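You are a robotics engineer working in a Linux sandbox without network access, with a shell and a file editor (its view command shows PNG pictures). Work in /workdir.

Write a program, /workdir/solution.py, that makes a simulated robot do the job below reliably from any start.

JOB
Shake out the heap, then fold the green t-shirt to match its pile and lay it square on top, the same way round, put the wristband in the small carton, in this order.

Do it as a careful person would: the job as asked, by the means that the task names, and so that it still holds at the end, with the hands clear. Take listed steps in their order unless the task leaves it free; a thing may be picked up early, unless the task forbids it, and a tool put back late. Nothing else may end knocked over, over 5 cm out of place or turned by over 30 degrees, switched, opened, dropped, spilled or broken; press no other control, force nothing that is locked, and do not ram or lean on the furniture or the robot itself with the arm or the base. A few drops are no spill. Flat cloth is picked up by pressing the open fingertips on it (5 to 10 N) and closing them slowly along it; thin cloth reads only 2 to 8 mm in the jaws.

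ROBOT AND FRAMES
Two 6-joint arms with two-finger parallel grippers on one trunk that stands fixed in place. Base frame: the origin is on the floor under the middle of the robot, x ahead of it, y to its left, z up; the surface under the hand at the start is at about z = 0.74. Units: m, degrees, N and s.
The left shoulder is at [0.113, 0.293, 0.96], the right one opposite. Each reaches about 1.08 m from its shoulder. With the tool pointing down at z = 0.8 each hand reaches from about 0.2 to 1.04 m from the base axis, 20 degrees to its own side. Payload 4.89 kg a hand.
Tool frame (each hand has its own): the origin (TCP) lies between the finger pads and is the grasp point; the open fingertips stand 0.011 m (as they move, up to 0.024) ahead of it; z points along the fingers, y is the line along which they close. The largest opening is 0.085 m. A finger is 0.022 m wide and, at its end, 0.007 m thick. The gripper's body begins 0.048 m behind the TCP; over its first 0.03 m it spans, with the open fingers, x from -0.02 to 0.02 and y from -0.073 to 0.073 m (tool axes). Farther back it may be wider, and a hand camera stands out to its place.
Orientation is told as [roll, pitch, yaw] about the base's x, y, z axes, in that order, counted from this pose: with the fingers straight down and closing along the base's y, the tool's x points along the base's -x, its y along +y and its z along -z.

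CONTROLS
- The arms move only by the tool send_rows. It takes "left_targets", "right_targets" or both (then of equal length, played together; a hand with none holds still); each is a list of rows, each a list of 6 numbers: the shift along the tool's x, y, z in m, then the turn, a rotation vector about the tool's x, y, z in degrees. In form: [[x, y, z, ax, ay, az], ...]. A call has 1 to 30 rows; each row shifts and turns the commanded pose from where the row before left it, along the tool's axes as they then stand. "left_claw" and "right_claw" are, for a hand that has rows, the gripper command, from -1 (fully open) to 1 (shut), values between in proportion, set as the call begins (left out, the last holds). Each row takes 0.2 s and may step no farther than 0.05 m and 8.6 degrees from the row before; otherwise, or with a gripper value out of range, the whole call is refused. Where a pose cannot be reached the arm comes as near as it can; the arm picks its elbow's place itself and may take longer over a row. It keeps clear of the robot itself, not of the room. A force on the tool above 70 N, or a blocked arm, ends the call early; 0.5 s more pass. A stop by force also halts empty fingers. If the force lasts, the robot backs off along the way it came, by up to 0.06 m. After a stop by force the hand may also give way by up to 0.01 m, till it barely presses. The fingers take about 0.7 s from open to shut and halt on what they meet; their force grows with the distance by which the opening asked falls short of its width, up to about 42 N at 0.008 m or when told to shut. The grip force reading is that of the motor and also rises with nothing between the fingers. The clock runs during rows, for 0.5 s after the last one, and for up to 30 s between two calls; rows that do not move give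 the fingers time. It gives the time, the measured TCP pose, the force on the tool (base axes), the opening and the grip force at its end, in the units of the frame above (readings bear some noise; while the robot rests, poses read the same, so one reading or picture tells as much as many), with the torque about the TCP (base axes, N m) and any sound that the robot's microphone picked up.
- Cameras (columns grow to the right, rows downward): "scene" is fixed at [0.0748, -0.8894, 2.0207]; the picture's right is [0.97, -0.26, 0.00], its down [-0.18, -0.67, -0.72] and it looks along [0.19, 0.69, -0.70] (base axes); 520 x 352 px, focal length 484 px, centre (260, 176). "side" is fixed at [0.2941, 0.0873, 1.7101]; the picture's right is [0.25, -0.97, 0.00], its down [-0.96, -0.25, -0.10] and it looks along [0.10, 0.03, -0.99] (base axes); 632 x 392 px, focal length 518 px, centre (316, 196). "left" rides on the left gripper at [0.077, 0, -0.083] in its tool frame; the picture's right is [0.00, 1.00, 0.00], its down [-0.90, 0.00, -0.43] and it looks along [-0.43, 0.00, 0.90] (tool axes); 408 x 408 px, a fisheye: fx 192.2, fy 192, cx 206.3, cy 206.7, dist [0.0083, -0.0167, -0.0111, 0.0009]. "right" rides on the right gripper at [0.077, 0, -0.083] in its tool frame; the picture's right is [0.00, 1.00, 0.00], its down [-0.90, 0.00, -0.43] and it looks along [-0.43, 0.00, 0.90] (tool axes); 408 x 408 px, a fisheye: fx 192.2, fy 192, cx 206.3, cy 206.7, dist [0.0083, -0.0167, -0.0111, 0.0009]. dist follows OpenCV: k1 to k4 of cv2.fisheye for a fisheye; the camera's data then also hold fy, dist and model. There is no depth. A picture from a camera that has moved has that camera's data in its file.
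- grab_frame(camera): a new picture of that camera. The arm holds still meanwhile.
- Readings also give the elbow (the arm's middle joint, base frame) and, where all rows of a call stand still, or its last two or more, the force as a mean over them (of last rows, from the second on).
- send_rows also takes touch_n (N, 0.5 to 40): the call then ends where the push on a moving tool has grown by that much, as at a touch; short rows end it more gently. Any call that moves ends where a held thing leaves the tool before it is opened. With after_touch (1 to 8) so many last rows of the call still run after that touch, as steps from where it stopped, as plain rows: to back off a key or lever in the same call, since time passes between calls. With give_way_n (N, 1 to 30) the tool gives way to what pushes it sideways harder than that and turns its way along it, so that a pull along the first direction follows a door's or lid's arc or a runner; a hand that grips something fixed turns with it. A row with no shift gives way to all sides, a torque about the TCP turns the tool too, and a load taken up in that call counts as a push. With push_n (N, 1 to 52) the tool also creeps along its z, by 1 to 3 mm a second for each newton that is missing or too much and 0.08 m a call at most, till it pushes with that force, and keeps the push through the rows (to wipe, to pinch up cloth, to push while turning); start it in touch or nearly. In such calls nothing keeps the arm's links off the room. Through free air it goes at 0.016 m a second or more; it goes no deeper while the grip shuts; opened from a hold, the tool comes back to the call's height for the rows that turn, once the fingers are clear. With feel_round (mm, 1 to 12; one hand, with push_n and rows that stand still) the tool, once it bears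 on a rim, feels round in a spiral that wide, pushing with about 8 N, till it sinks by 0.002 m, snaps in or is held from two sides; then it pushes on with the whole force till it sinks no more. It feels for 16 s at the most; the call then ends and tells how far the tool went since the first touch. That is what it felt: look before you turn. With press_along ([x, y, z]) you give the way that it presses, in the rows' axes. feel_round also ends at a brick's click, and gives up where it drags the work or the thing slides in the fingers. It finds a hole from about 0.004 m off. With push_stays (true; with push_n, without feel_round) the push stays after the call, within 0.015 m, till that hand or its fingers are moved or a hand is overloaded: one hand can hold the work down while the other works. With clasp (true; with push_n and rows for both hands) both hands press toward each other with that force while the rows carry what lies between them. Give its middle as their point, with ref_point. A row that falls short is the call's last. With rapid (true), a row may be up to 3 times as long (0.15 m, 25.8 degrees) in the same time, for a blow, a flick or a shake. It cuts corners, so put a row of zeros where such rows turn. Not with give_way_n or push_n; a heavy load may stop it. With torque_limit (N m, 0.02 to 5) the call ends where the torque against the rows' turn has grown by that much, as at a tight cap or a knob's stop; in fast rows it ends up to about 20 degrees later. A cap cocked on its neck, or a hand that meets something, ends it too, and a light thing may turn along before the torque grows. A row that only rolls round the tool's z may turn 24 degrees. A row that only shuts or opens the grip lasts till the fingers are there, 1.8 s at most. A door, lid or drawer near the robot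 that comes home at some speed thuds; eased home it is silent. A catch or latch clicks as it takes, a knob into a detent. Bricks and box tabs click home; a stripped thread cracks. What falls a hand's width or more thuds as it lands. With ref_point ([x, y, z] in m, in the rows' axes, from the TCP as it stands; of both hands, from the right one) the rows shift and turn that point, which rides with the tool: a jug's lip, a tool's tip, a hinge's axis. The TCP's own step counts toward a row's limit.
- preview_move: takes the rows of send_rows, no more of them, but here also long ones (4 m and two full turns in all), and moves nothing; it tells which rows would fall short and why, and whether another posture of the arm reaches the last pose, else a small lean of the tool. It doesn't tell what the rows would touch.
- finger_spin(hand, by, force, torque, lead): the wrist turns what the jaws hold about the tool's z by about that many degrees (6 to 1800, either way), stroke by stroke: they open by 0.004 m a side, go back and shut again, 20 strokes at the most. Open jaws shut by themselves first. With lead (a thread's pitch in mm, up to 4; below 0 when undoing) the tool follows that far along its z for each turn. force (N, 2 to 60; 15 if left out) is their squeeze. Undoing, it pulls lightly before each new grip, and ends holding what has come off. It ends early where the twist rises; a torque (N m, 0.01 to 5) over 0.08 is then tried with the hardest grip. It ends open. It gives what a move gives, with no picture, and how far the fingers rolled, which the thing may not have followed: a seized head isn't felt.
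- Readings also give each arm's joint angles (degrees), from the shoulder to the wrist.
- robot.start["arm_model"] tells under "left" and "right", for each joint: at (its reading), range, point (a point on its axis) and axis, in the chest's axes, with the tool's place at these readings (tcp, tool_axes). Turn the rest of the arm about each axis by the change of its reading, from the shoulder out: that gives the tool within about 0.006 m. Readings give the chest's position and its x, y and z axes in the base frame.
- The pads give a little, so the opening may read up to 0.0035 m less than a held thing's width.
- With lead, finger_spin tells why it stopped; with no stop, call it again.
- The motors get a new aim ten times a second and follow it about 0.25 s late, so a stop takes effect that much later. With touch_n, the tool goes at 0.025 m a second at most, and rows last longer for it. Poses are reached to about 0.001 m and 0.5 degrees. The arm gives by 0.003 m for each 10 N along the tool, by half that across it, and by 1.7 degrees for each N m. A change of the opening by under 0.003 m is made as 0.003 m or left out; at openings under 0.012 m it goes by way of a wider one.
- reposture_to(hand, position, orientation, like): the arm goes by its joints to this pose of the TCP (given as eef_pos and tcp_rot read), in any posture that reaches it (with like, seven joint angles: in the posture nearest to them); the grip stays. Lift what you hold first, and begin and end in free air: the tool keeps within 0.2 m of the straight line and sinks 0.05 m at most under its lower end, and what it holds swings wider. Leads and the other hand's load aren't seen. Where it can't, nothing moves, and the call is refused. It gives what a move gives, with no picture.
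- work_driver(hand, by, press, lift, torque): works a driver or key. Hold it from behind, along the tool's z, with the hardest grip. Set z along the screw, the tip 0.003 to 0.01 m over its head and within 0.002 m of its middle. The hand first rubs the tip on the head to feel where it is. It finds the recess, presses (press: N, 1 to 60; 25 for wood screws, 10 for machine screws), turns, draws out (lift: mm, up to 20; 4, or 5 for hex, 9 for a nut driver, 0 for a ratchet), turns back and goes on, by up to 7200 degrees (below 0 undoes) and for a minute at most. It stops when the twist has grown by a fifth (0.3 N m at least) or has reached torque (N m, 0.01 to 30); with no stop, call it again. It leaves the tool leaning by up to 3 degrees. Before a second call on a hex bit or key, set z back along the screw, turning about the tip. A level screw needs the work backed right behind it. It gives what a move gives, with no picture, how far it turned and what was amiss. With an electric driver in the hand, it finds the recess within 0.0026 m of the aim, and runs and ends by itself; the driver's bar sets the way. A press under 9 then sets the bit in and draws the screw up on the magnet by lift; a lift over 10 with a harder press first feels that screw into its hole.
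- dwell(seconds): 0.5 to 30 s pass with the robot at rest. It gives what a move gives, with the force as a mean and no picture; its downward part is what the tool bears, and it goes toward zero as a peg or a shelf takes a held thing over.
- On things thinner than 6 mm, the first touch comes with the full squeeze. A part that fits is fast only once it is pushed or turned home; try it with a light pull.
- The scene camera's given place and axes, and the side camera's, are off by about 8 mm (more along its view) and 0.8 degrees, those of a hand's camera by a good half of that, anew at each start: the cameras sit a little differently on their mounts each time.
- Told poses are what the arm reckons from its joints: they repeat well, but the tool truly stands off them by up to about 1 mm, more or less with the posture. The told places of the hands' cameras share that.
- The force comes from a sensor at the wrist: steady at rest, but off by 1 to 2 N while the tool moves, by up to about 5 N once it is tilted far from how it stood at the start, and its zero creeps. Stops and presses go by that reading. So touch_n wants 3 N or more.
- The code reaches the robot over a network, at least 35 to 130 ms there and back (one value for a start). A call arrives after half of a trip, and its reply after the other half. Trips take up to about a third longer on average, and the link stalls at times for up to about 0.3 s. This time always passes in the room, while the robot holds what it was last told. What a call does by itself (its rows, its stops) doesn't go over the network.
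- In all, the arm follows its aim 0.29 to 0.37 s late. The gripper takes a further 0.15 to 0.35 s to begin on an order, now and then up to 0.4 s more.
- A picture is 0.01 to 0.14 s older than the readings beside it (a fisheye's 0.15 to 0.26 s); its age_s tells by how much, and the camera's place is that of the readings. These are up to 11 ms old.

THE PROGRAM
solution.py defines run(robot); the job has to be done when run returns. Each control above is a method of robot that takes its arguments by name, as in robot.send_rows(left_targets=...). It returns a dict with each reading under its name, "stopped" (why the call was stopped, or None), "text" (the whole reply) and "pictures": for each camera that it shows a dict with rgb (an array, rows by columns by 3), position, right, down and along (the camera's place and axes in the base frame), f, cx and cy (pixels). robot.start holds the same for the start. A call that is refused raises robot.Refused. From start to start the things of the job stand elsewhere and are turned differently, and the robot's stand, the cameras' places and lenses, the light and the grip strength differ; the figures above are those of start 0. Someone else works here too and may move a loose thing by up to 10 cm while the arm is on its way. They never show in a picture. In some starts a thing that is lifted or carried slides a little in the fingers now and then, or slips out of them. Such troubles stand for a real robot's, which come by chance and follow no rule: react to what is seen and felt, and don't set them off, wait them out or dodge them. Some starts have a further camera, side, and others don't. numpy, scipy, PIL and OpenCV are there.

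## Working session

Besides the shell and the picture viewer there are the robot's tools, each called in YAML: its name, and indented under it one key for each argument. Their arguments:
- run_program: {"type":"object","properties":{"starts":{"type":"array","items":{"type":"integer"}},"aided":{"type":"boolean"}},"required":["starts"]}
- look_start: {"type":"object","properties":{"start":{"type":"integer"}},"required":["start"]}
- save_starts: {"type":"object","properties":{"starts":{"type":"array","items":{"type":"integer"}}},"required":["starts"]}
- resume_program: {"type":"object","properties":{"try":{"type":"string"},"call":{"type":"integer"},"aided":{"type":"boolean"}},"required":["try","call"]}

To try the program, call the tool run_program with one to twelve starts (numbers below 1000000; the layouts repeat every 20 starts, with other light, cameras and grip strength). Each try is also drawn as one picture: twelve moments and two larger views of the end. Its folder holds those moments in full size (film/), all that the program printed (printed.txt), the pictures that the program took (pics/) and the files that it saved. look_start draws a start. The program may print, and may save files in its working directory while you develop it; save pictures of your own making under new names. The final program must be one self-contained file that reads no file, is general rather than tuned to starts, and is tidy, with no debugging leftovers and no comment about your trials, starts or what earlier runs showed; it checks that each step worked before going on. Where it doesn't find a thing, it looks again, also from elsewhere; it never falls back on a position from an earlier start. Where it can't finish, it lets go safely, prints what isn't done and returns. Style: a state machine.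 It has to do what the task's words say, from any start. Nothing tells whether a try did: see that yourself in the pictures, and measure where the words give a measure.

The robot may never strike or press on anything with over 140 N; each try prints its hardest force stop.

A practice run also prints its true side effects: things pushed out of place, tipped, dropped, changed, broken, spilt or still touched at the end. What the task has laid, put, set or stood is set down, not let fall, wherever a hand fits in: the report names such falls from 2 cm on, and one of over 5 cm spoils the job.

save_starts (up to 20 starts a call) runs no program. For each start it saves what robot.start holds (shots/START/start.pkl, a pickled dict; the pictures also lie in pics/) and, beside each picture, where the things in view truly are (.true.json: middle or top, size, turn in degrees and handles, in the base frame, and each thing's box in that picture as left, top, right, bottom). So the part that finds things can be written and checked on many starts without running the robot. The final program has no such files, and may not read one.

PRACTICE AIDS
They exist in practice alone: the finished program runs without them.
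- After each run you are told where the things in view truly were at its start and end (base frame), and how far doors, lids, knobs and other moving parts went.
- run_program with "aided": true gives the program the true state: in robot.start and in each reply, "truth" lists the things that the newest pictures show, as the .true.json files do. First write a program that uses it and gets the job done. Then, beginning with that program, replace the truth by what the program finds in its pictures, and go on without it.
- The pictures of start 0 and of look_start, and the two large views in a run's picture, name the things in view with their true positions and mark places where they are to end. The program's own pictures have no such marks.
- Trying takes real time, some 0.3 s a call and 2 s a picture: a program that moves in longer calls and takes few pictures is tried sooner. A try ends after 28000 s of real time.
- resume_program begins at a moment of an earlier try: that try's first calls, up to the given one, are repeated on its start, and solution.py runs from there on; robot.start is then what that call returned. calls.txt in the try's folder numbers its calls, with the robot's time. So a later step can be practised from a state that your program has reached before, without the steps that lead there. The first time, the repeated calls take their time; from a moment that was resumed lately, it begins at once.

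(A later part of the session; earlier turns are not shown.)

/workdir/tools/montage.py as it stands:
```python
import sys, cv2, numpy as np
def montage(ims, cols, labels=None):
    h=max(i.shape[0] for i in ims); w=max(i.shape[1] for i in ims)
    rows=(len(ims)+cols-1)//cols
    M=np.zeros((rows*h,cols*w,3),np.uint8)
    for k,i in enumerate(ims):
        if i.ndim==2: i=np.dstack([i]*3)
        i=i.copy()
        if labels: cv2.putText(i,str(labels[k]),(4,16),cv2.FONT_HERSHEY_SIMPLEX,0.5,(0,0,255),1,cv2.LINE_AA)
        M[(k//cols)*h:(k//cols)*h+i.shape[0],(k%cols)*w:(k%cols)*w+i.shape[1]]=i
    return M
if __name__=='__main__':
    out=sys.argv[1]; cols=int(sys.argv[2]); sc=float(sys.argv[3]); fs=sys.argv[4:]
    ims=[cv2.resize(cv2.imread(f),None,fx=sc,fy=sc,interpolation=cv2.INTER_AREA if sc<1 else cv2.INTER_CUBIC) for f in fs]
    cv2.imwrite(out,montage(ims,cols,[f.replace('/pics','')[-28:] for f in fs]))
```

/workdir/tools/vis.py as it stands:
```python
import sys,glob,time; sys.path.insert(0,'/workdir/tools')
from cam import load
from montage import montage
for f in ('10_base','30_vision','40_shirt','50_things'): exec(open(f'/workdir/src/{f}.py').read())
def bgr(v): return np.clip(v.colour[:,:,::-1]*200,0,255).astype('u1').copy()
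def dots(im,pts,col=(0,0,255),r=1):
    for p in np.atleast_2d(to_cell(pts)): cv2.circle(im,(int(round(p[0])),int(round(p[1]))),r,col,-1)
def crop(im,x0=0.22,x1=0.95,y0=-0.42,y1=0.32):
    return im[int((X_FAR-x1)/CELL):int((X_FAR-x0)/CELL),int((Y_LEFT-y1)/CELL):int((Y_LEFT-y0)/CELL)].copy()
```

```bash
cd /workdir; sed -n 290,560p src/60_job.py
```

```text
        for _ in range(6):
            point = outline[np.argmax(merit)]
            if self.arms.admits("right", self.pinch_poses({"right": (point, shirt.inward(point))}, AHEAD)["right"]):
                break
            merit[np.linalg.norm(outline - point, axis=1) < 0.06] -= 20
        return point, shirt.inward(point)

    def shake(self):
        """Takes the heap by one end and shakes it out.

        Whether the cloth will come to lie on its face depends on which of its sides the right hand takes."""
        self.arms.move({"left": self.aside()}, step=FAST)
        self.held = np.vstack([self.held, self.grips["right"][0]])
        self.pinch(self.grips, opening=PINCH, inset=0.01)
        return self.shake_and_draw()

    def unstack(self):
        """Takes a t-shirt that does not lie well on the pile off again, to begin anew."""
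        self.arms.move({"left": self.aside()}, step=FAST)
        self.pinch({"right": (self.pile.world([0.0, -0.04]), self.pile.along)}, {"right": -60.0}, opening=PINCH,
                   height=self.pile_top - self.room.table + 0.008)
        return self.shake_and_draw()

    def pull_apart(self):
        """Takes the end that hung lowest in the other hand, and lays the cloth down taut."""
        arms, room = self.arms, self.room
        self.pinch(self.grips, opening=PULL_PINCH[0], inset=PULL_PINCH[1])
        span = np.linalg.norm(arms.position("left") - arms.position("right")) + 0.01
        y, high = self.middle - 0.03, room.table + 0.42
        centre = np.array([room.front + 0.20, y])
        arms.move(arms.shifted(HANDS, 0.15 * UP), self.abreast(centre, high, span, AHEAD))
        span = self.stretch(centre, high, span, AHEAD, 0.58)
        arms.move(self.abreast([room.front + 0.11, y], high - 0.04, span, AHEAD), {"rows": 1},
                  self.abreast([room.front + 0.44, y], room.table + 0.07, span, AHEAD),
                  self.abreast([room.front + 0.50, y], room.table + 0.035, span, AHEAD))
        self.held = np.array([arms.position(hand)[:2] for hand in HANDS])
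        self.release(*HANDS)
        return self.assess

    def spread(self):
        """Takes the t-shirt by its shoulders, shakes it and lays it out on its face, the collar near."""
        arms, room = self.arms, self.room
        self.spreads += 1
        line = self.grips["left"][0] - self.grips["right"][0]
        turned = wrap(bearing(line) - 90)
        self.pinch(self.grips, {hand: INWARD[hand] + turned for hand in HANDS})
        self.held = np.zeros((0, 2))
        centre, high, span = np.array([room.near + 0.33, self.middle]), room.table + 0.5, np.linalg.norm(line) - 0.01
        arms.move(arms.shifted(HANDS, 0.12 * UP), self.abreast(centre, high - 0.2, span, INWARD, turned=turned / 2),
                  self.abreast(centre, high, span, INWARD))
        span = self.stretch(centre, high, span, INWARD, span + 0.08) - RELAX
        say("span", round(span, 3), round(np.linalg.norm(line), 3))  #DEV
        stations = []
        for swing in (0.05, -0.05, 0.05, 0.0):
            stations += [dict(self.abreast(centre + [swing, 0], high - abs(swing), span, INWARD), step=0.13), {"rows": 1}]
        arms.move(*stations, {"rows": 3})
        self.check_grip(*HANDS)
        arms.move(*(self.abreast([x, self.middle], room.table + z, span, INWARD, lean) for x, z, lean in (
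            (room.near + 0.44, 0.48, 45), (room.front + 0.60, 0.46, 56), *((room.front + x, z, lean) for x, z, lean in LAY_END))))
        self.release(*HANDS)
        return self.assess

    def fold_side(self):
        """Folds one side in, by its sleeve and near its corner of the hem."""
        layout, side = self.layout, self.sides.pop(0)
        frame, half = layout.frame, self.pile_size[0] / 2
        way, along = -side * frame.across, layout.end(side * 0.14) - HEM_INSET
        ends = np.array([layout.cuff(side), frame.world([side * layout.edge(side, along), along])])
        ends[0] += way * np.clip(0.035 - self.clearance(ends[:1])[0], 0.0, 0.04)
        self.draw(ends, name="g")  #DEV
        goals = frame.world(frame.own(ends) * [-1, 1] + [[side * (2 * half + SHORT[0]), -TENSION[0]], [side * (2 * half + SHORT[1]), TENSION[1]]])
        heights = self.room.table + np.array([SLEEVE_HEIGHT[0] if self.sides else SLEEVE_HEIGHT[1], 0.012])
        for hands, margin in ((HANDS[::side], 0.03), (HANDS[::-side], 0.03), (HANDS[::side], 0.0)):
            grips = {hand: (end, way) for hand, end in zip(hands, ends)}
            targets = {hand: at(goal, height) for hand, goal, height in zip(hands, goals, heights)}
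            poses = self.pinch_poses(grips, AHEAD)
            if self.arms.can(*descent(poses, 0.11), *self.arc(poses, targets, way, FOLD_LEAN), margin=margin):
                break
        say("hands", hands)  #DEV
        self.pinch(grips)
        self.turn_over(targets, way, FOLD_LEAN)
        shirt = self.find_shirt()
        stays = (side * layout.outline[:, 0] < half - 0.03) & ((side * layout.outline[:, 0] < 0) | (layout.outline[:, 1] > 0.3))
        self.layout = layout = Layout(shirt, snapped(shirt, frame, layout.outline[stays][::3]))
        crease = np.array([layout.edge(side, along) for along in np.arange(0.07, 0.45, 0.02)])
        say("moved", (layout.frame.origin - frame.origin).round(3), round(layout.frame.angle - frame.angle, 1), "crease", (1000 * crease).round().astype(int).tolist())  #DEV
        if STOP_AFTER == "sides" and not self.sides: return None  #DEV
        if np.abs(crease - half).max() > 0.025:
            raise Setback("the side is not folded straight")
        return self.fold_side if self.sides else self.fold_hem

    def fold_hem(self):
        """Folds the hem up to the shoulders."""
        shirt = self.find_shirt()
        frame, size = boxed(shirt.outline)
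        layout = Layout(shirt, frame)
        say("strip", frame.origin.round(3), round(frame.angle, 1), size.round(3), round(shirt.area / np.prod(size), 3))  #DEV
        across = {hand: SIDE[hand] * GRIP_SPAN / 2 for hand in HANDS}
        self.pinch({hand: (frame.world([across[hand], layout.end(across[hand])]), -frame.along) for hand in HANDS},
                   INWARD, opening=PINCH, inset=0.01, height=0.001)
        self.turn_over({hand: at(frame.world([across[hand], HEM_SHORT - size[1] / 2]), self.room.table + 0.022) for hand in HANDS},
                       -frame.along, 25)
        return self.stack

    def stack(self):
        """Takes the folded t-shirt by its fold and draws it onto the pile, so that its front comes up."""
        arms, room = self.arms, self.room
        if not self.find_pile():
            raise Setback("the pile is not in view")
        arms.move({"left": self.aside(), "right": (at([room.front + 0.25, self.middle], room.table + 0.36), tool())}, step=FAST)
        shirt = self.find_shirt("right", 0.016)
        frame, size = boxed(shirt.outline)
        self.draw(corners(frame, size), name="p")  #DEV
        say("package", frame.origin.round(3), round(frame.angle, 1), size.round(3), round(shirt.area / np.prod(size), 3))  #DEV
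        layout, length = Layout(shirt, frame), size[1]
        usual, farthest = layout.reaches()
        say("sticks", (farthest - usual).round(3))  #DEV
        if np.abs(size - self.pile_size).max() > 0.026 or shirt.area < 0.85 * np.prod(size):
            raise Setback("the t-shirt is not folded square")
        self.steps_done = 2
        across = {hand: SIDE[hand] * GRIP_SPAN / 2 for hand in HANDS}
        self.pinch({hand: (frame.world([across[hand], layout.end(across[hand])]), -frame.along) for hand in HANDS},
                   INWARD, opening=0.04, inset=0.008, height=0.002)

        def holding(place, along, z, splay=20.0, lean=0.0):
            poses = {}
            for hand in HANDS:
                axes = leant(tool(place.angle + INWARD[hand], -place.along, lean), -place.across, splay * (hand == "left"))
                poses[hand] = arms.eased(hand, at(place.world([across[hand], along]), z) - TIP * axes[:, 2], axes, -place.across)
            return poses

        pile, top, end = self.pile, self.pile_top, 0.022 - length / 2
        arms.move(holding(frame, length / 2 - 0.03, room.table + 0.06, 0), holding(frame, 0.02, room.table + length - 0.03, 10),
                  holding(frame, 0.04, top + length + 0.01), holding(pile, length / 2 + 0.03, top + length + 0.01), {"rows": 3})
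        self.check_grip(*HANDS)
        for lean in range(5, 36, 5):
            laying = [holding(pile, length / 2 + 0.01, top + length - 0.035), holding(pile, 0.0, top + length / 2),
                      holding(pile, end + 0.03, top + 0.05, 25, lean - 5), holding(pile, end, top + 0.022, 25, lean)]
            leaving = [holding(pile, end - 0.005, top + 0.055, 25, lean + 5), holding(pile, end + 0.01, top + 0.1, 25, lean + 5),
                       holding(pile, 0.0, top + 0.15)]
            if arms.can(*laying, *leaving, margin=0.02):
                break
        say("lean", lean)  #DEV
        arms.move(*laying, step=0.03)
        self.check_grip(*HANDS)
        for hand in HANDS: self.debug(hand)  #DEV
        arms.set_jaws(HANDS, 0.028)
        arms.move(*leaving, step=0.025)
        self.withdraw(*HANDS)
        return self.inspect

    def inspect(self):
        """Checks from above that the t-shirt lies square on the pile, front up."""
        view = self.look("right", self.pile_top - self.room.table + 0.012)
        self.shirt = stack = min(patches(view.cloth(), 0.03), key=lambda patch: np.linalg.norm(patch.centre - self.pile.origin))
        usual, farthest = Layout(stack, self.pile).reaches()
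        printed = self.pile.own(print_of(view, stack))
        self.draw(corners(self.pile, self.pile_size), print_of(view, stack)[::20].reshape(-1, 2), name="i")  #DEV
        beyond = farthest - np.tile(self.pile_size / 2, 2)
        say("beyond l f r n", beyond.round(3), "sticks", (farthest - usual).round(3), "print", len(printed), printed.mean(0).round(3) if len(printed) else "")  #DEV
        self.judge()  #DEV
        if beyond.max() > 0.03 or len(printed) * CELL ** 2 < 0.001 or np.abs(printed.mean(0) - [0, -0.025]).max() > 0.035:
            return self.unstack
        self.steps_done = 3
        return self.take_band

    def overlook(self):
        """Looks for the carton and the wristband, from a different place at each try."""
        position, axes = self.aside()
        shift = ([0, 0, 0], [0.08, -0.08, 0.05], [-0.04, -0.2, 0.05])[(self.tries["take_band"] - 1) % 3]
        self.arms.move({"left": (position + shift, axes)}, step=FAST, jaws={"left": MAX_OPENING})
        return self.find_thing(carton_mask, 0.004, "carton"), self.find_thing(band_mask, 0.0008, "wristband")

    def take_band(self):
        """Takes the wristband from above, with the fingers on the sides that are clear of the carton."""
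        arms, room = self.arms, self.room
        self.carton, band = self.overlook()
        place = band.centre
        for _ in range(4):
            yaw = max(range(-90, 91, 15), key=lambda yaw: min(0.04, *np.abs(self.carton.distance(
                place + 0.05 * np.outer([1, -1], heading(yaw + 90))))) - 1e-4 * abs(yaw))
            arms.move({"left": (at(place, room.table + 0.13), tool(yaw))}, step=FAST)
            aimed, place = place, self.find_thing(band_mask, 0.0008, "wristband").centre
            if np.linalg.norm(place - aimed) < 0.012:
                break
        arms.move({"left": (at(place, room.table + 0.08), tool(yaw))})
        if arms.move({"left": (at(place, room.table + 0.03), tool(yaw))}, step=0.005, touch_n=6.0):
            raise Setback("a finger came down on something")
        arms.set_jaws(["left"], 0.0, gripping=True)
        arms.move(arms.shifted(["left"], 0.1 * UP))
        self.check_grip("left")
        return self.put_band

    def put_band(self):
        """Sets the wristband down in the middle of the carton."""
        arms, room = self.arms, self.room
        frame, size = boxed(self.carton.outline)
        for _ in range(4):
            arms.move({"left": (at(frame.origin + [0.11, 0.0], room.table + 0.22), tool())})
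            self.check_grip("left")
            aimed, (frame, size) = frame.origin, boxed(self.find_thing(carton_mask, 0.004, "carton").outline)
            if np.linalg.norm(frame.origin - aimed) < 0.02:
                break
        axes = tool(frame.angle if size[0] > size[1] else wrap(frame.angle + 90, 180))
        arms.move({"left": (at(frame.origin, room.table + 0.115), axes)})
        arms.move({"left": (at(frame.origin, room.table + 0.026), axes)}, step=0.005, touch_n=4.0)
        if arms.position("left")[2] > room.table + 0.068:
            arms.move(arms.shifted(["left"], 0.06 * UP))
            return self.put_band
        arms.set_jaws(["left"], min(arms.opening("left") + 0.012, MAX_OPENING))
        arms.move(arms.shifted(["left"], 0.14 * UP))
        carton, band = self.overlook()
        if carton.distance(band.centre[None])[0] > -0.015:
            return self.take_band
        self.steps_done = 4
        return None

    def resumed(self, state):  #DEV
        import glob  #DEV
        start = self.arms.reading  #DEV
        self.number = int(np.argmin(np.linalg.norm(np.array(LAYOUTS) - start["left_eef_pos"], axis=1)))  #DEV
        chosen = variant(self.number, start["time_s"] > 0.5); globals().update(chosen); say("variant", chosen)  #DEV
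        if start["time_s"] > 0.5:  #DEV
            for name in sorted(glob.glob("/workdir/runs/%s*pkl" % (RESUME_FROM or "*/ck_")))[::-1]:  #DEV
                key = pickle.load(open(name, "rb"))  #DEV
                if RESUME_FROM in name and (RESUME_STATE or abs(key[0] - start["time_s"]) < 1.5 and np.allclose(key[1], start["left_eef_pos"] + start["right_eef_pos"], atol=0.002)):  #DEV
                    say("resumed from", name)  #DEV
                    vars(self.room).update(key[3]); vars(self).update({k: Frame(*v[1:]) if isinstance(v, tuple) and isinstance(v[0], str) else v for k, v in key[4].items()})  #DEV
                    self.tries = Counter(); self.arms.truth = None  #DEV
                    return getattr(self, RESUME_STATE or {"fold_side": "assess", "spread": "assess", "shake": "assess"}.get(key[2], key[2]))  #DEV
            raise RuntimeError("no checkpoint")  #DEV
        return state  #DEV

    def checkpoint(self, state):  #DEV
        r = self.arms.reading  #DEV
        say("==", state.__name__, "t", r["time_s"], "calls", self.arms.calls)  #DEV
        keep = {k: ("F", v.origin, v.angle) if isinstance(v, Frame) else v for k, v in vars(self).items() if k not in ("room", "arms", "view", "shirt", "shoulders", "tries", "layout", "carton")}  #DEV
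        pickle.dump((r["time_s"], list(r["left_eef_pos"]) + list(r["right_eef_pos"]), state.__name__, vars(self.room), keep), open("ck_%03d.pkl" % self.arms.calls, "wb"))  #DEV

    def judge(self):  #DEV
        T = {t["name"]: t for t in (self.arms.truth or [])[::-1]}  #DEV
        if "green t-shirt" in T and "folded green t-shirt" in T:  #DEV
            p, t = T["folded green t-shirt"], T["green t-shirt"]; f = Frame(p["centre"], p["yaw"] + 90); mm = lambda x: (1000 * f.own(x)).round().astype(int).tolist()  #DEV
            say("TRUE pile", p["centre"], p["yaw"] + 90, "centre", mm(t["centre"]), "corners", mm(t["corners"]), "neck", mm(t["neck"]), "z", t["centre"][2], t["top_z"], t["neck"][2], "own", mm(t["own_corners"]))  #DEV

    def debug(self, camera):  #DEV
        self.arms.picture(camera)  #DEV

    def draw(self, *marks, name=""):  #DEV
        im = np.clip(self.view.colour[:, :, ::-1] * 200, 0, 255).astype("u1").copy()  #DEV
        T = [t for t in self.arms.truth or [] if t["name"] == "green t-shirt"]  #DEV
        if T: say("   truth", {k: v for k, v in T[0].items() if k not in ("box", "name", "corners")})  #DEV
        for pts, col, rad in ([(self.shirt.outline[::3], (255, 0, 0), 0)] if self.shirt else []) + [(m, (0, 0, 255), 1) for m in marks] + [(np.array(t["own_corners"] + [t["neck"]])[:, :2], (0, 255, 255), 2) for t in T if "own_corners" in t]:  #DEV
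            for p in np.atleast_2d(to_cell(pts)): cv2.circle(im, (int(round(p[0])), int(round(p[1]))), rad, col, -1)  #DEV
        cv2.imwrite("v%03d%s.png" % (self.arms.calls, name), im[70:490, 140:690])  #DEV


def run(robot):
    Job(robot).run()
```

```bash
cd /workdir; tail -40 runs/018_start15/log.txt | cut -c1-400; echo ------; grep -n -B8 -A25 SETBACK runs/018_start1/log.txt | cut -c1-300 | head -80
```

```text
left hand out of reach, approached as far as the arm can: row 1 (row 1: the arm would meet the other arm; short by 0.022 m and 0.0 degrees)
right_eef_pos: [0.2796, -0.4974, 0.8607]
right_tcp_rot: [2.2, 0.3, 82.5]
right_contact_force: [-0.3, 0.7, -0.3]
right_wrist_torque: [-0.11, -0.06, 0.01]
right_gripper_width: 0.0451
right_gripper_force: 0.0
right_joint angles: [-52.4, -32.3, 0.0, 155.5, 121.9, 91.7, -134.8]
right_elbow: [-0.073, -0.2359, 1.3189]
left joints allow a turn about the tool's z of: [120.0, 0.0]
right joints allow a turn about the tool's z of: [310.0, -40.0]
chest position: [-0.0001, -0.0, 0.9598]
chest axes: [[1.0, 0.0, 0.0001], [0.0, 1.0, -0.0001], [-0.0001, 0.0001, 1.0]]
    #134 t262.7 r2179 l [0.29, -0.338, 0.831] [-5, -25, -98] w44.4 F[0, 0, 1] 
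time_s: 262.7
left_eef_pos: [0.2896, -0.3385, 0.8307]
left_tcp_rot: [-4.9, -24.7, -97.5]
left_contact_force: [0.3, 0.5, 0.7]
left_wrist_torque: [-0.03, -0.01, 0.01]
left_gripper_width: 0.0444
left_gripper_force: 0.0
left_joint angles: [57.4, 44.1, 0.0, 84.3, 144.6, 70.6, -38.4]
left_elbow: [0.2131, 0.1672, 1.2649]
left hand out of reach, approached as far as the arm can: row 1 (row 1: the arm would meet the other arm; short by 0.03 m and 0.0 degrees)
right_eef_pos: [0.2796, -0.4974, 0.8605]
right_tcp_rot: [2.2, 0.2, 82.5]
right_contact_force: [-0.1, 0.8, -0.4]
right_wrist_torque: [-0.12, -0.03, 0.01]
right_gripper_width: 0.0451
right_gripper_force: 0.1
right_joint angles: [-52.4, -32.2, 0.0, 155.5, 121.8, 91.7, -134.8]
right_elbow: [-0.073, -0.236, 1.3202]
left joints allow a turn about the tool's z of: [120.0, 0.0]
chest position: [-0.0, -0.0001, 0.9598]
chest axes: [[1.0, 0.0, 0.0], [0.0, 1.0, 0.0], [0.0, 0.0, 1.0]]
    #135 t265.1 r2191 r [0.56, -0.443, 1.15] [0, 0, 0] w45.1 F[0, 0, 0] 
    #136 t267.8 r2197 l [0.561, 0.019, 1.15] [0, 0, 0] w44.8 F[0, 0, 0] 
== assess t 267.8 calls 136
   truth {'centre': [0.379, -0.434, 0.792], 'top_z': 0.817, 'own_corners': [[0.467, -0.384, 0.784], [0.452, -0.545, 0.784], [0.422, -0.392, 0.788], [0.437, -0.478, 0.795]], 'lies_open': 0.29, 'neck': [0.492, -0.46, 0.756]}
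== unstack t 267.8 calls 139
------
221-right_joint angles: [30.2, 62.6, 0.0, 49.7, 112.2, 90.1, 34.1]
222-right_elbow: [0.383, -0.2242, 1.1561]
223-left joints allow a turn about the tool's z of: [180.0, -160.0]
224-right joints allow a turn about the tool's z of: [140.0, -210.0]
225-chest position: [-0.0001, 0.0001, 0.9601]
226-chest axes: [[1.0, 0.0, 0.0001], [0.0, 1.0, 0.0001], [-0.0001, -0.0001, 1.0]]
227-stops so far: 1, the hardest at 70 N
228-stopped in row 1 (left hand): the force on the tool passed its limit at 70 N (the readings are from after the stop); the commanded pose is now the measured one
229:SETBACK stopped in row 1 (left hand): the force on the tool passed its limit at 70 N (the readings are from after the stop); the commanded pose is now the measured one
230-    #162 t324.4 r2327 l [0.407, 0.207, 0.767] [0, 0, -4] w2.7 F[-1, 0, 3] r [0.719, 0.118, 0.765] [0, 0, -4] w2.0 F[1, 0, 3] 
231-    #163 t325.2 r2330 l [0.408, 0.207, 0.767] [0, 0, -4] w2.7 F[-1, 0, 3] r [0.719, 0.118, 0.765] [0, 0, -4] w2.0 F[1, 1, 3] 
232-    #164 t328.2 r2339 l [0.408, 0.207, 0.766] [0, 0, -4] w45.2 F[0, 0, 0] r [0.72, 0.116, 0.764] [0, 0, -4] w44.8 F[1, 0, 0] 
233-    #165 t331.9 r2344 l [0.56, 0.018, 1.148] [0, 0, 0] w45.2 F[0, 0, 0] r [0.562, -0.444, 1.148] [0, 0, 0] w44.8 F[1, 1, 0] 
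234-== assess t 331.9 calls 165
235-pile [ 0.424 -0.43 ] 12.5 [0.208 0.231] [([0.425, -0.429, 0.771], 15.0), ([0.435, -0.417, 0.75], 12.0)]
236-   truth {'centre': [0.508, -0.034, 0.744], 'top_z': 0.764, 'own_corners': [[0.759, 0.123, 0.743], [0.76, -0.21, 0.752], [0.413, -0.237, 0.741], [0.395, 0.228, 0.748]], 'lies_open': 0.94, 'neck': [0.294, -0.027, 0.742]}
237-   truth {'centre': [0.508, -0.034, 0.744], 'top_z': 0.764, 'own_corners': [[0.759, 0.123, 0.743], [0.76, -0.21, 0.752], [0.413, -0.237, 0.741], [0.395, 0.228, 0.748]], 'lies_open': 0.94, 'neck': [0.294, -0.027, 0.742]}
238-assess area 0.173 costs [0.38 0.41 0.44] 1.99 [ 0.283 -0.017] -1 face_up False
239-flat? -3 [0.35  0.344 0.346] -0.001 [1.32 1.04]
240-== fold_side t 331.9 calls 168
241-   truth {'centre': [0.508, -0.034, 0.744], 'top_z': 0.764, 'own_corners': [[0.759, 0.123, 0.743], [0.76, -0.21, 0.752], [0.413, -0.237, 0.741], [0.395, 0.228, 0.748]], 'lies_open': 0.94, 'neck': [0.294, -0.027, 0.742]}
242-hands ('left', 'right')
243-    #169 t336.6 r2350 l [0.407, 0.214, 0.765] [0, 0, -3] w36.0 F[-1, 0, 9] r [0.722, 0.122, 0.764] [0, 0, -3] w35.2 F[0, -1, 7] 
244-    #170 t342.3 r2378 l [0.408, 0.214, 0.766] [0, 0, -3] w3.6 F[-8, 2, 38] r [0.722, 0.122, 0.765] [0, 0, -3] w2.4 F[2, -1, 5] 
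245-    #171 t345.7 r2393 l [0.384, -0.059, 0.773] [45, 0, -3] w3.6 F[-2, 2, -2] r [0.723, 0.001, 0.766] [45, 0, -3] w2.0 F[-1, 1, 1] 
246-    #172 t347.4 r2399 l [0.384, -0.059, 0.774] [45, 0, -3] w19.6 F[-2, 2, -2] r [0.723, 0.001, 0.767] [45, 0, -3] w20.4 F[-1, 0, 3] 
247-    #173 t349.5 r2403 l [0.382, -0.093, 0.824] [45, 0, -3] w19.6 F[-2, 2, -2] r [0.72, -0.034, 0.816] [45, 0, -3] w20.0 F[-2, 0, 0] 
248-    #174 t350.9 r2404 l [0.384, -0.054, 0.874] [0, 0, -3] w19.6 F[-1, 0, -1] r [0.722, 0.007, 0.866] [0, 0, -3] w20.0 F[1, 0, 0] 
249-    #175 t353.4 r2405 l [0.559, 0.017, 1.148] [0, 0, 0] w19.6 F[-1, 1, 0] r [0.56, -0.443, 1.148] [0, 0, 0] w20.0 F[1, 0, 1] 
250-   truth {'centre': [0.51, -0.057, 0.745], 'top_z': 0.765, 'own_corners': [[0.758, 0.01, 0.758], [0.765, -0.202, 0.752], [0.413, -0.238, 0.741], [0.379, -0.053, 0.763]], 'lies_open': 0.73, 'neck': [0.297, -0.022, 0.742]}
251-moved [0.003 0.001] 0.8 crease [109, 109, 107, 105, 104, 103, 102, 103, 103, 103, 103, 104, 105, 106, 107, 108, 109, 109, 110]
252-== fold_side t 353.4 calls 177
253-   truth {'centre': [0.51, -0.057, 0.745], 'top_z': 0.765, 'own_corners': [[0.758, 0.01, 0.758], [0.765, -0.202, 0.752], [0.413, -0.238, 0.741], [0.379, -0.053, 0.763]], 'lies_open': 0.73, 'neck': [0.297, -0.022, 0.742]}
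254-hands ('left', 'right')
```

```bash
cd /workdir; cat tmp/t11.py; cat tmp/t16.py; for s in 0 1 5 6 10 11 13 14 15 16 18 19; do echo "start $s: $(grep -E '^==' runs/018_start$s/log.txt | awk '{printf "%s ", $2}' | sed 's/assess //g') | $(grep -E '^==' runs/018_start$s/log.txt | tail -1)"; done
```

```text
exec(open('/workdir/tools/vis.py').read())
import re,pickle,os,json
run=sys.argv[1]; ims=[];lab=[]
for d in sorted(glob.glob(f'runs/{run}_*'),key=lambda d:int(d.split('start')[1])):
    if len(sys.argv)>2 and d.split('start')[1] not in sys.argv[2:]: continue
    for f in sorted(glob.glob(d+'/v*a.png')):
        im=cv2.imread(f); ims.append(cv2.resize(im[:,60:-40],None,fx=0.55,fy=0.55,interpolation=cv2.INTER_AREA)); lab.append(d.split('start')[1]+' '+f.split('/')[-1][:-4])
cv2.imwrite('tmp/m.png',montage(ims,9,lab)); print(len(ims))
# fold stages: one row per start: flat, after fold 1, after fold 2, package, on pile
import sys,glob,cv2,re,os
sys.path.insert(0,'/workdir/tools')
from montage import montage
run=sys.argv[1]; starts=sys.argv[2:]
dirs=[f'/workdir/runs/{run}_start{s}' for s in starts] or sorted(glob.glob(f'/workdir/runs/{run}_*'),key=lambda d:int(d.split('start')[1]))
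ims=[];lab=[]
for d in dirs:
    fs=sorted(glob.glob(d+'/v*.png'))
    g=[f for f in fs if f.endswith('g.png')]
    if len(g)<2: continue
    n=int(os.path.basename(g[1])[1:4])
    after=[f for f in fs if int(os.path.basename(f)[1:4])>n and re.match(r'v\d+\.png',os.path.basename(f))][:1]
    p=[f for f in fs if f.endswith('p.png')][:1]; i=[f for f in fs if f.endswith('i.png')][:1]
    for f,box in zip([g[0],g[1]]+(after or [None])+(p or [None])+(i or [None]),[(80,400,100,420)]*3+[(190,400,150,360),(170,380,330,540)]):
        if f is None: ims.append(0*ims[-1]); lab.append(''); continue
        im=cv2.imread(f)[box[0]:box[1],box[2]:box[3]]
        ims.append(cv2.resize(im,(320,320),interpolation=cv2.INTER_CUBIC)); lab.append(d.split('start')[1]+' '+f.split('/')[-1][:-4])
cv2.imwrite('/workdir/tmp/m.png',montage(ims,5,lab)); print(len(ims))
start 0: survey shake shake pull_apart spread fold_side fold_side fold_hem stack inspect take_band put_band  | == put_band t 200.0 calls 112
start 1: survey shake pull_apart shake pull_apart shake pull_apart shake pull_apart spread spread shake pull_apart spread spread fold_side fold_side fold_side fold_hem stack inspect take_band put_band  | == put_band t 426.3 calls 222
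start 5: survey shake shake shake shake shake pull_apart shake pull_apart spread spread shake pull_apart shake  | == shake t 274.8 calls 140
start 6: survey shake shake shake pull_apart shake pull_apart shake pull_apart shake pull_apart shake pull_apart shake  | == shake t 250.7 calls 134
start 10: survey shake pull_apart shake pull_apart shake pull_apart spread fold_side fold_side fold_hem stack inspect take_band put_band  | == put_band t 245.1 calls 136
start 11: survey shake pull_apart shake pull_apart shake pull_apart spread fold_side fold_side fold_hem stack inspect take_band put_band  | == put_band t 257.7 calls 139
start 13: survey shake pull_apart shake pull_apart shake pull_apart spread fold_side fold_side fold_hem stack inspect take_band put_band  | == put_band t 267.1 calls 144
start 14: survey shake pull_apart spread fold_side fold_side fold_hem stack inspect unstack  | == unstack t 157.9 calls 87
start 15: survey shake shake pull_apart shake pull_apart shake pull_apart spread fold_side fold_side fold_hem stack unstack  | == unstack t 267.8 calls 139
start 16: survey shake pull_apart shake pull_apart spread fold_side fold_side fold_hem stack inspect unstack  | == unstack t 200.1 calls 110
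start 18: survey shake shake pull_apart spread fold_side fold_side fold_hem stack inspect unstack  | == unstack t 196.7 calls 99
start 19: survey shake pull_apart shake pull_apart shake pull_apart shake pull_apart spread spread shake pull_apart spread spread shake pull_apart shake pull_apart shake  | == shake t 388.1 calls 187
```

```bash
cd /workdir; grep -v -E '^(left_|right_|chest|time_s|left joints|right joints)' runs/018_start15/log.txt | tail -42 | cut -c1-260 | head -32; echo; sed -n 195,206p runs/018_start1/log.txt | cut -c1-260
```

```text
    #107 t212.8 r1890 l [0.737, -0.081, 0.766] [-45, 0, 0] w3.0 F[0, 0, 2] r [0.41, 0.021, 0.787] [-45, 0, 0] w2.2 F[1, 0, 1] 
    #108 t214.2 r1899 l [0.737, -0.081, 0.767] [-45, 0, 0] w20.0 F[1, 0, 4] r [0.41, 0.021, 0.788] [-45, 0, 0] w19.6 F[1, 0, 1] 
    #109 t215.5 r1907 l [0.737, -0.047, 0.816] [-45, 0, 0] w19.6 F[1, 0, 1] r [0.41, 0.056, 0.838] [-45, 0, 0] w19.6 F[1, -1, 0] 
    #110 t217.1 r1908 l [0.738, -0.087, 0.866] [0, 0, 0] w19.6 F[0, 0, 0] r [0.41, 0.016, 0.888] [0, 0, 0] w19.6 F[0, 0, 0] 
    #111 t220.6 r1911 l [0.561, 0.015, 1.148] [0, 0, 0] w19.6 F[0, 0, 0] r [0.562, -0.444, 1.151] [0, 0, 0] w19.6 F[0, 1, 0] 
   truth {'centre': [0.511, -0.035, 0.747], 'top_z': 0.774, 'own_corners': [[0.754, 0.006, 0.747], [0.771, -0.097, 0.754], [0.406, 0.016, 0.763], [0.383, -0.073, 0.753]], 'lies_open': 0.54, 'neck': [0.298, -0.046, 0.742]}
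moved [ 0.002 -0.008] 0.4 crease [96, 96, 96, 96, 98, 98, 98, 101, 101, 101, 103, 103, 105, 105, 108, 108, 106, 108, 106]
== fold_hem t 220.6 calls 113
   truth {'centre': [0.511, -0.035, 0.747], 'top_z': 0.774, 'own_corners': [[0.754, 0.006, 0.747], [0.771, -0.097, 0.754], [0.406, 0.016, 0.763], [0.383, -0.073, 0.753]], 'lies_open': 0.54, 'neck': [0.298, -0.046, 0.742]}
strip [ 0.538 -0.036] -1.0 [0.212 0.488] 0.934
    #115 t224.8 r1920 l [0.757, 0.034, 0.766] [0, 0, -91] w45.1 F[-1, 1, 6] r [0.771, -0.117, 0.766] [0, 0, 89] w45.9 F[-1, 0, 5] 
    #116 t226.2 r1931 l [0.757, 0.033, 0.768] [0, 0, -91] w3.7 F[0, 1, 9] r [0.77, -0.117, 0.769] [0, 0, 89] w3.7 F[-2, 0, 8] 
    #117 t230.9 r1976 l [0.337, 0.04, 0.781] [25, 0, -91] w3.3 F[0, 0, 0] r [0.333, -0.111, 0.783] [-25, 0, 89] w3.7 F[0, -1, 0] 
    #118 t232.4 r1988 l [0.338, 0.04, 0.781] [25, 0, -91] w20.4 F[0, 0, 0] r [0.333, -0.111, 0.783] [-25, 0, 89] w20.4 F[0, 0, 0] 
    #119 t233.7 r1999 l [0.302, 0.04, 0.83] [25, 0, -91] w20.4 F[0, 0, 0] r [0.298, -0.11, 0.833] [-25, 0, 89] w20.4 F[0, 0, -1] 
    #120 t234.8 r2001 l [0.342, 0.039, 0.881] [0, 0, -91] w20.4 F[0, 0, 0] r [0.338, -0.111, 0.884] [0, 0, 89] w20.4 F[-1, 0, 0] 
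    #121 t237.9 r2004 l [0.562, 0.015, 1.148] [0, 0, 0] w20.4 F[0, 0, 0] r [0.562, -0.442, 1.152] [0, 0, 0] w20.4 F[0, 0, 0] 
== stack t 237.9 calls 121
pile [ 0.372 -0.432] -7.7 [0.21  0.236] [([0.365, -0.432, 0.771], -5.0), ([0.374, -0.434, 0.75], -8.0)]
    #124 t241.6 r2008 l [0.479, 0.294, 1.099] [0, 0, 0] w20.4 F[0, 0, 0] r [0.491, -0.035, 1.101] [0, 0, 0] w20.4 F[0, 1, 0] 
   truth {'centre': [0.432, -0.035, 0.752], 'top_z': 0.784, 'own_corners': [[0.333, 0.015, 0.762], [0.318, -0.095, 0.75], [0.408, 0.016, 0.755], [0.392, -0.074, 0.752]], 'lies_open': 0.29, 'neck': [0.306, -0.049, 0.742]}
   truth {'centre': [0.432, -0.035, 0.752], 'top_z': 0.784, 'own_corners': [[0.333, 0.015, 0.762], [0.318, -0.095, 0.75], [0.408, 0.016, 0.755], [0.392, -0.074, 0.752]], 'lies_open': 0.29, 'neck': [0.306, -0.049, 0.742]}
package [ 0.424 -0.034] 0.6 [0.21  0.248] 0.928
sticks [0.002 0.002 0.003 0.01 ]
    #127 t245.7 r2024 l [0.537, 0.038, 0.769] [0, 0, -89] w42.2 F[-2, 0, 13] r [0.539, -0.112, 0.77] [0, 0, 91] w41.4 F[-1, 1, 9] 
    #128 t247.8 r2056 l [0.538, 0.038, 0.771] [0, 0, -89] w6.7 F[-3, 0, 17] r [0.54, -0.111, 0.772] [0, 0, 91] w7.0 F[-2, 2, 16] 
    #129 t253.3 r2108 l [0.539, -0.371, 1.044] [0, -25, -98] w5.6 F[0, 0, 0] r [0.517, -0.528, 1.051] [0, 0, 82] w5.2 F[0, 1, -1] 
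lean 5
    #130 t256.9 r2139 l [0.29, -0.338, 0.816] [-4, -25, -98] w6.3 F[4, 0, 17] r [0.28, -0.497, 0.83] [2, 0, 82] w5.2 F[0, 1, 0] 
right hand out of reach, approached as far as the arm can: row 14 (row 14: the arm would meet the robot's body; short by 0.02 m and 3.0 degrees)
SETBACK an arm fell short
    #131 t257.7 r2146 l [0.289, -0.338, 0.816] [-4, -25, -98] w6.3 F[4, 0, 17] r [0.28, -0.497, 0.83] [2, 0, 82] w5.2 F[0, 1, 0] 

pile [ 0.425 -0.431] 14.0 [0.206 0.232] [([0.425, -0.429, 0.771], 15.0), ([0.435, -0.417, 0.75], 12.0)]
   truth {'centre': [0.506, -0.04, 0.744], 'top_z': 0.765, 'own_corners': [[0.758, 0.112, 0.751], [0.754, -0.218, 0.752], [0.413, -0.237, 0.741], [0.393, 0.223, 0.751]], 'lies_open': 0.92, 'neck': [0.298, -0.031, 0.742]}
   truth {'centre': [0.506, -0.04, 0.744], 'top_z': 0.765, 'own_corners': [[0.758, 0.112, 0.751], [0.754, -0.218, 0.752], [0.413, -0.237, 0.741], [0.393, 0.223, 0.751]], 'lies_open': 0.92, 'neck': [0.298, -0.031, 0.742]}
assess area 0.171 costs [0.4  0.36 0.42] 1.97 [ 0.289 -0.02 ] -6 face_up False
flat? -4 [0.344 0.34  0.343] -0.001 [1.29 0.94]
== fold_side t 314.8 calls 158
   truth {'centre': [0.506, -0.04, 0.744], 'top_z': 0.765, 'own_corners': [[0.758, 0.112, 0.751], [0.754, -0.218, 0.752], [0.413, -0.237, 0.741], [0.393, 0.223, 0.751]], 'lies_open': 0.92, 'neck': [0.298, -0.031, 0.742]}
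hands ('left', 'right')
    #159 t320.4 r2309 l [0.406, 0.206, 0.765] [0, 0, -4] w35.2 F[-8, 0, 30] r [0.719, 0.117, 0.764] [0, 0, -4] w35.6 F[0, 1, 5] 
    #160 t322.8 r2319 l [0.406, 0.207, 0.767] [0, 0, -4] w2.7 F[-2, 2, 2] r [0.719, 0.117, 0.765] [0, 0, -4] w2.0 F[0, 1, 6] 
    #161 t323.5 r2323 l [0.408, 0.206, 0.767] [0, 0, -4] w2.7 F[-1, 0, 2] r [0.719, 0.117, 0.766] [0, 0, -4] w2.0 F[1, 1, 2] stopped in row 1 (left hand): the force on the tool passed its limit at 70 N (the readings are from after the stop); the commanded pose
time_s: 323.5
```

```bash
cd /workdir; python tmp/t11.py 018 5 6 19 1
```

```text
41
```

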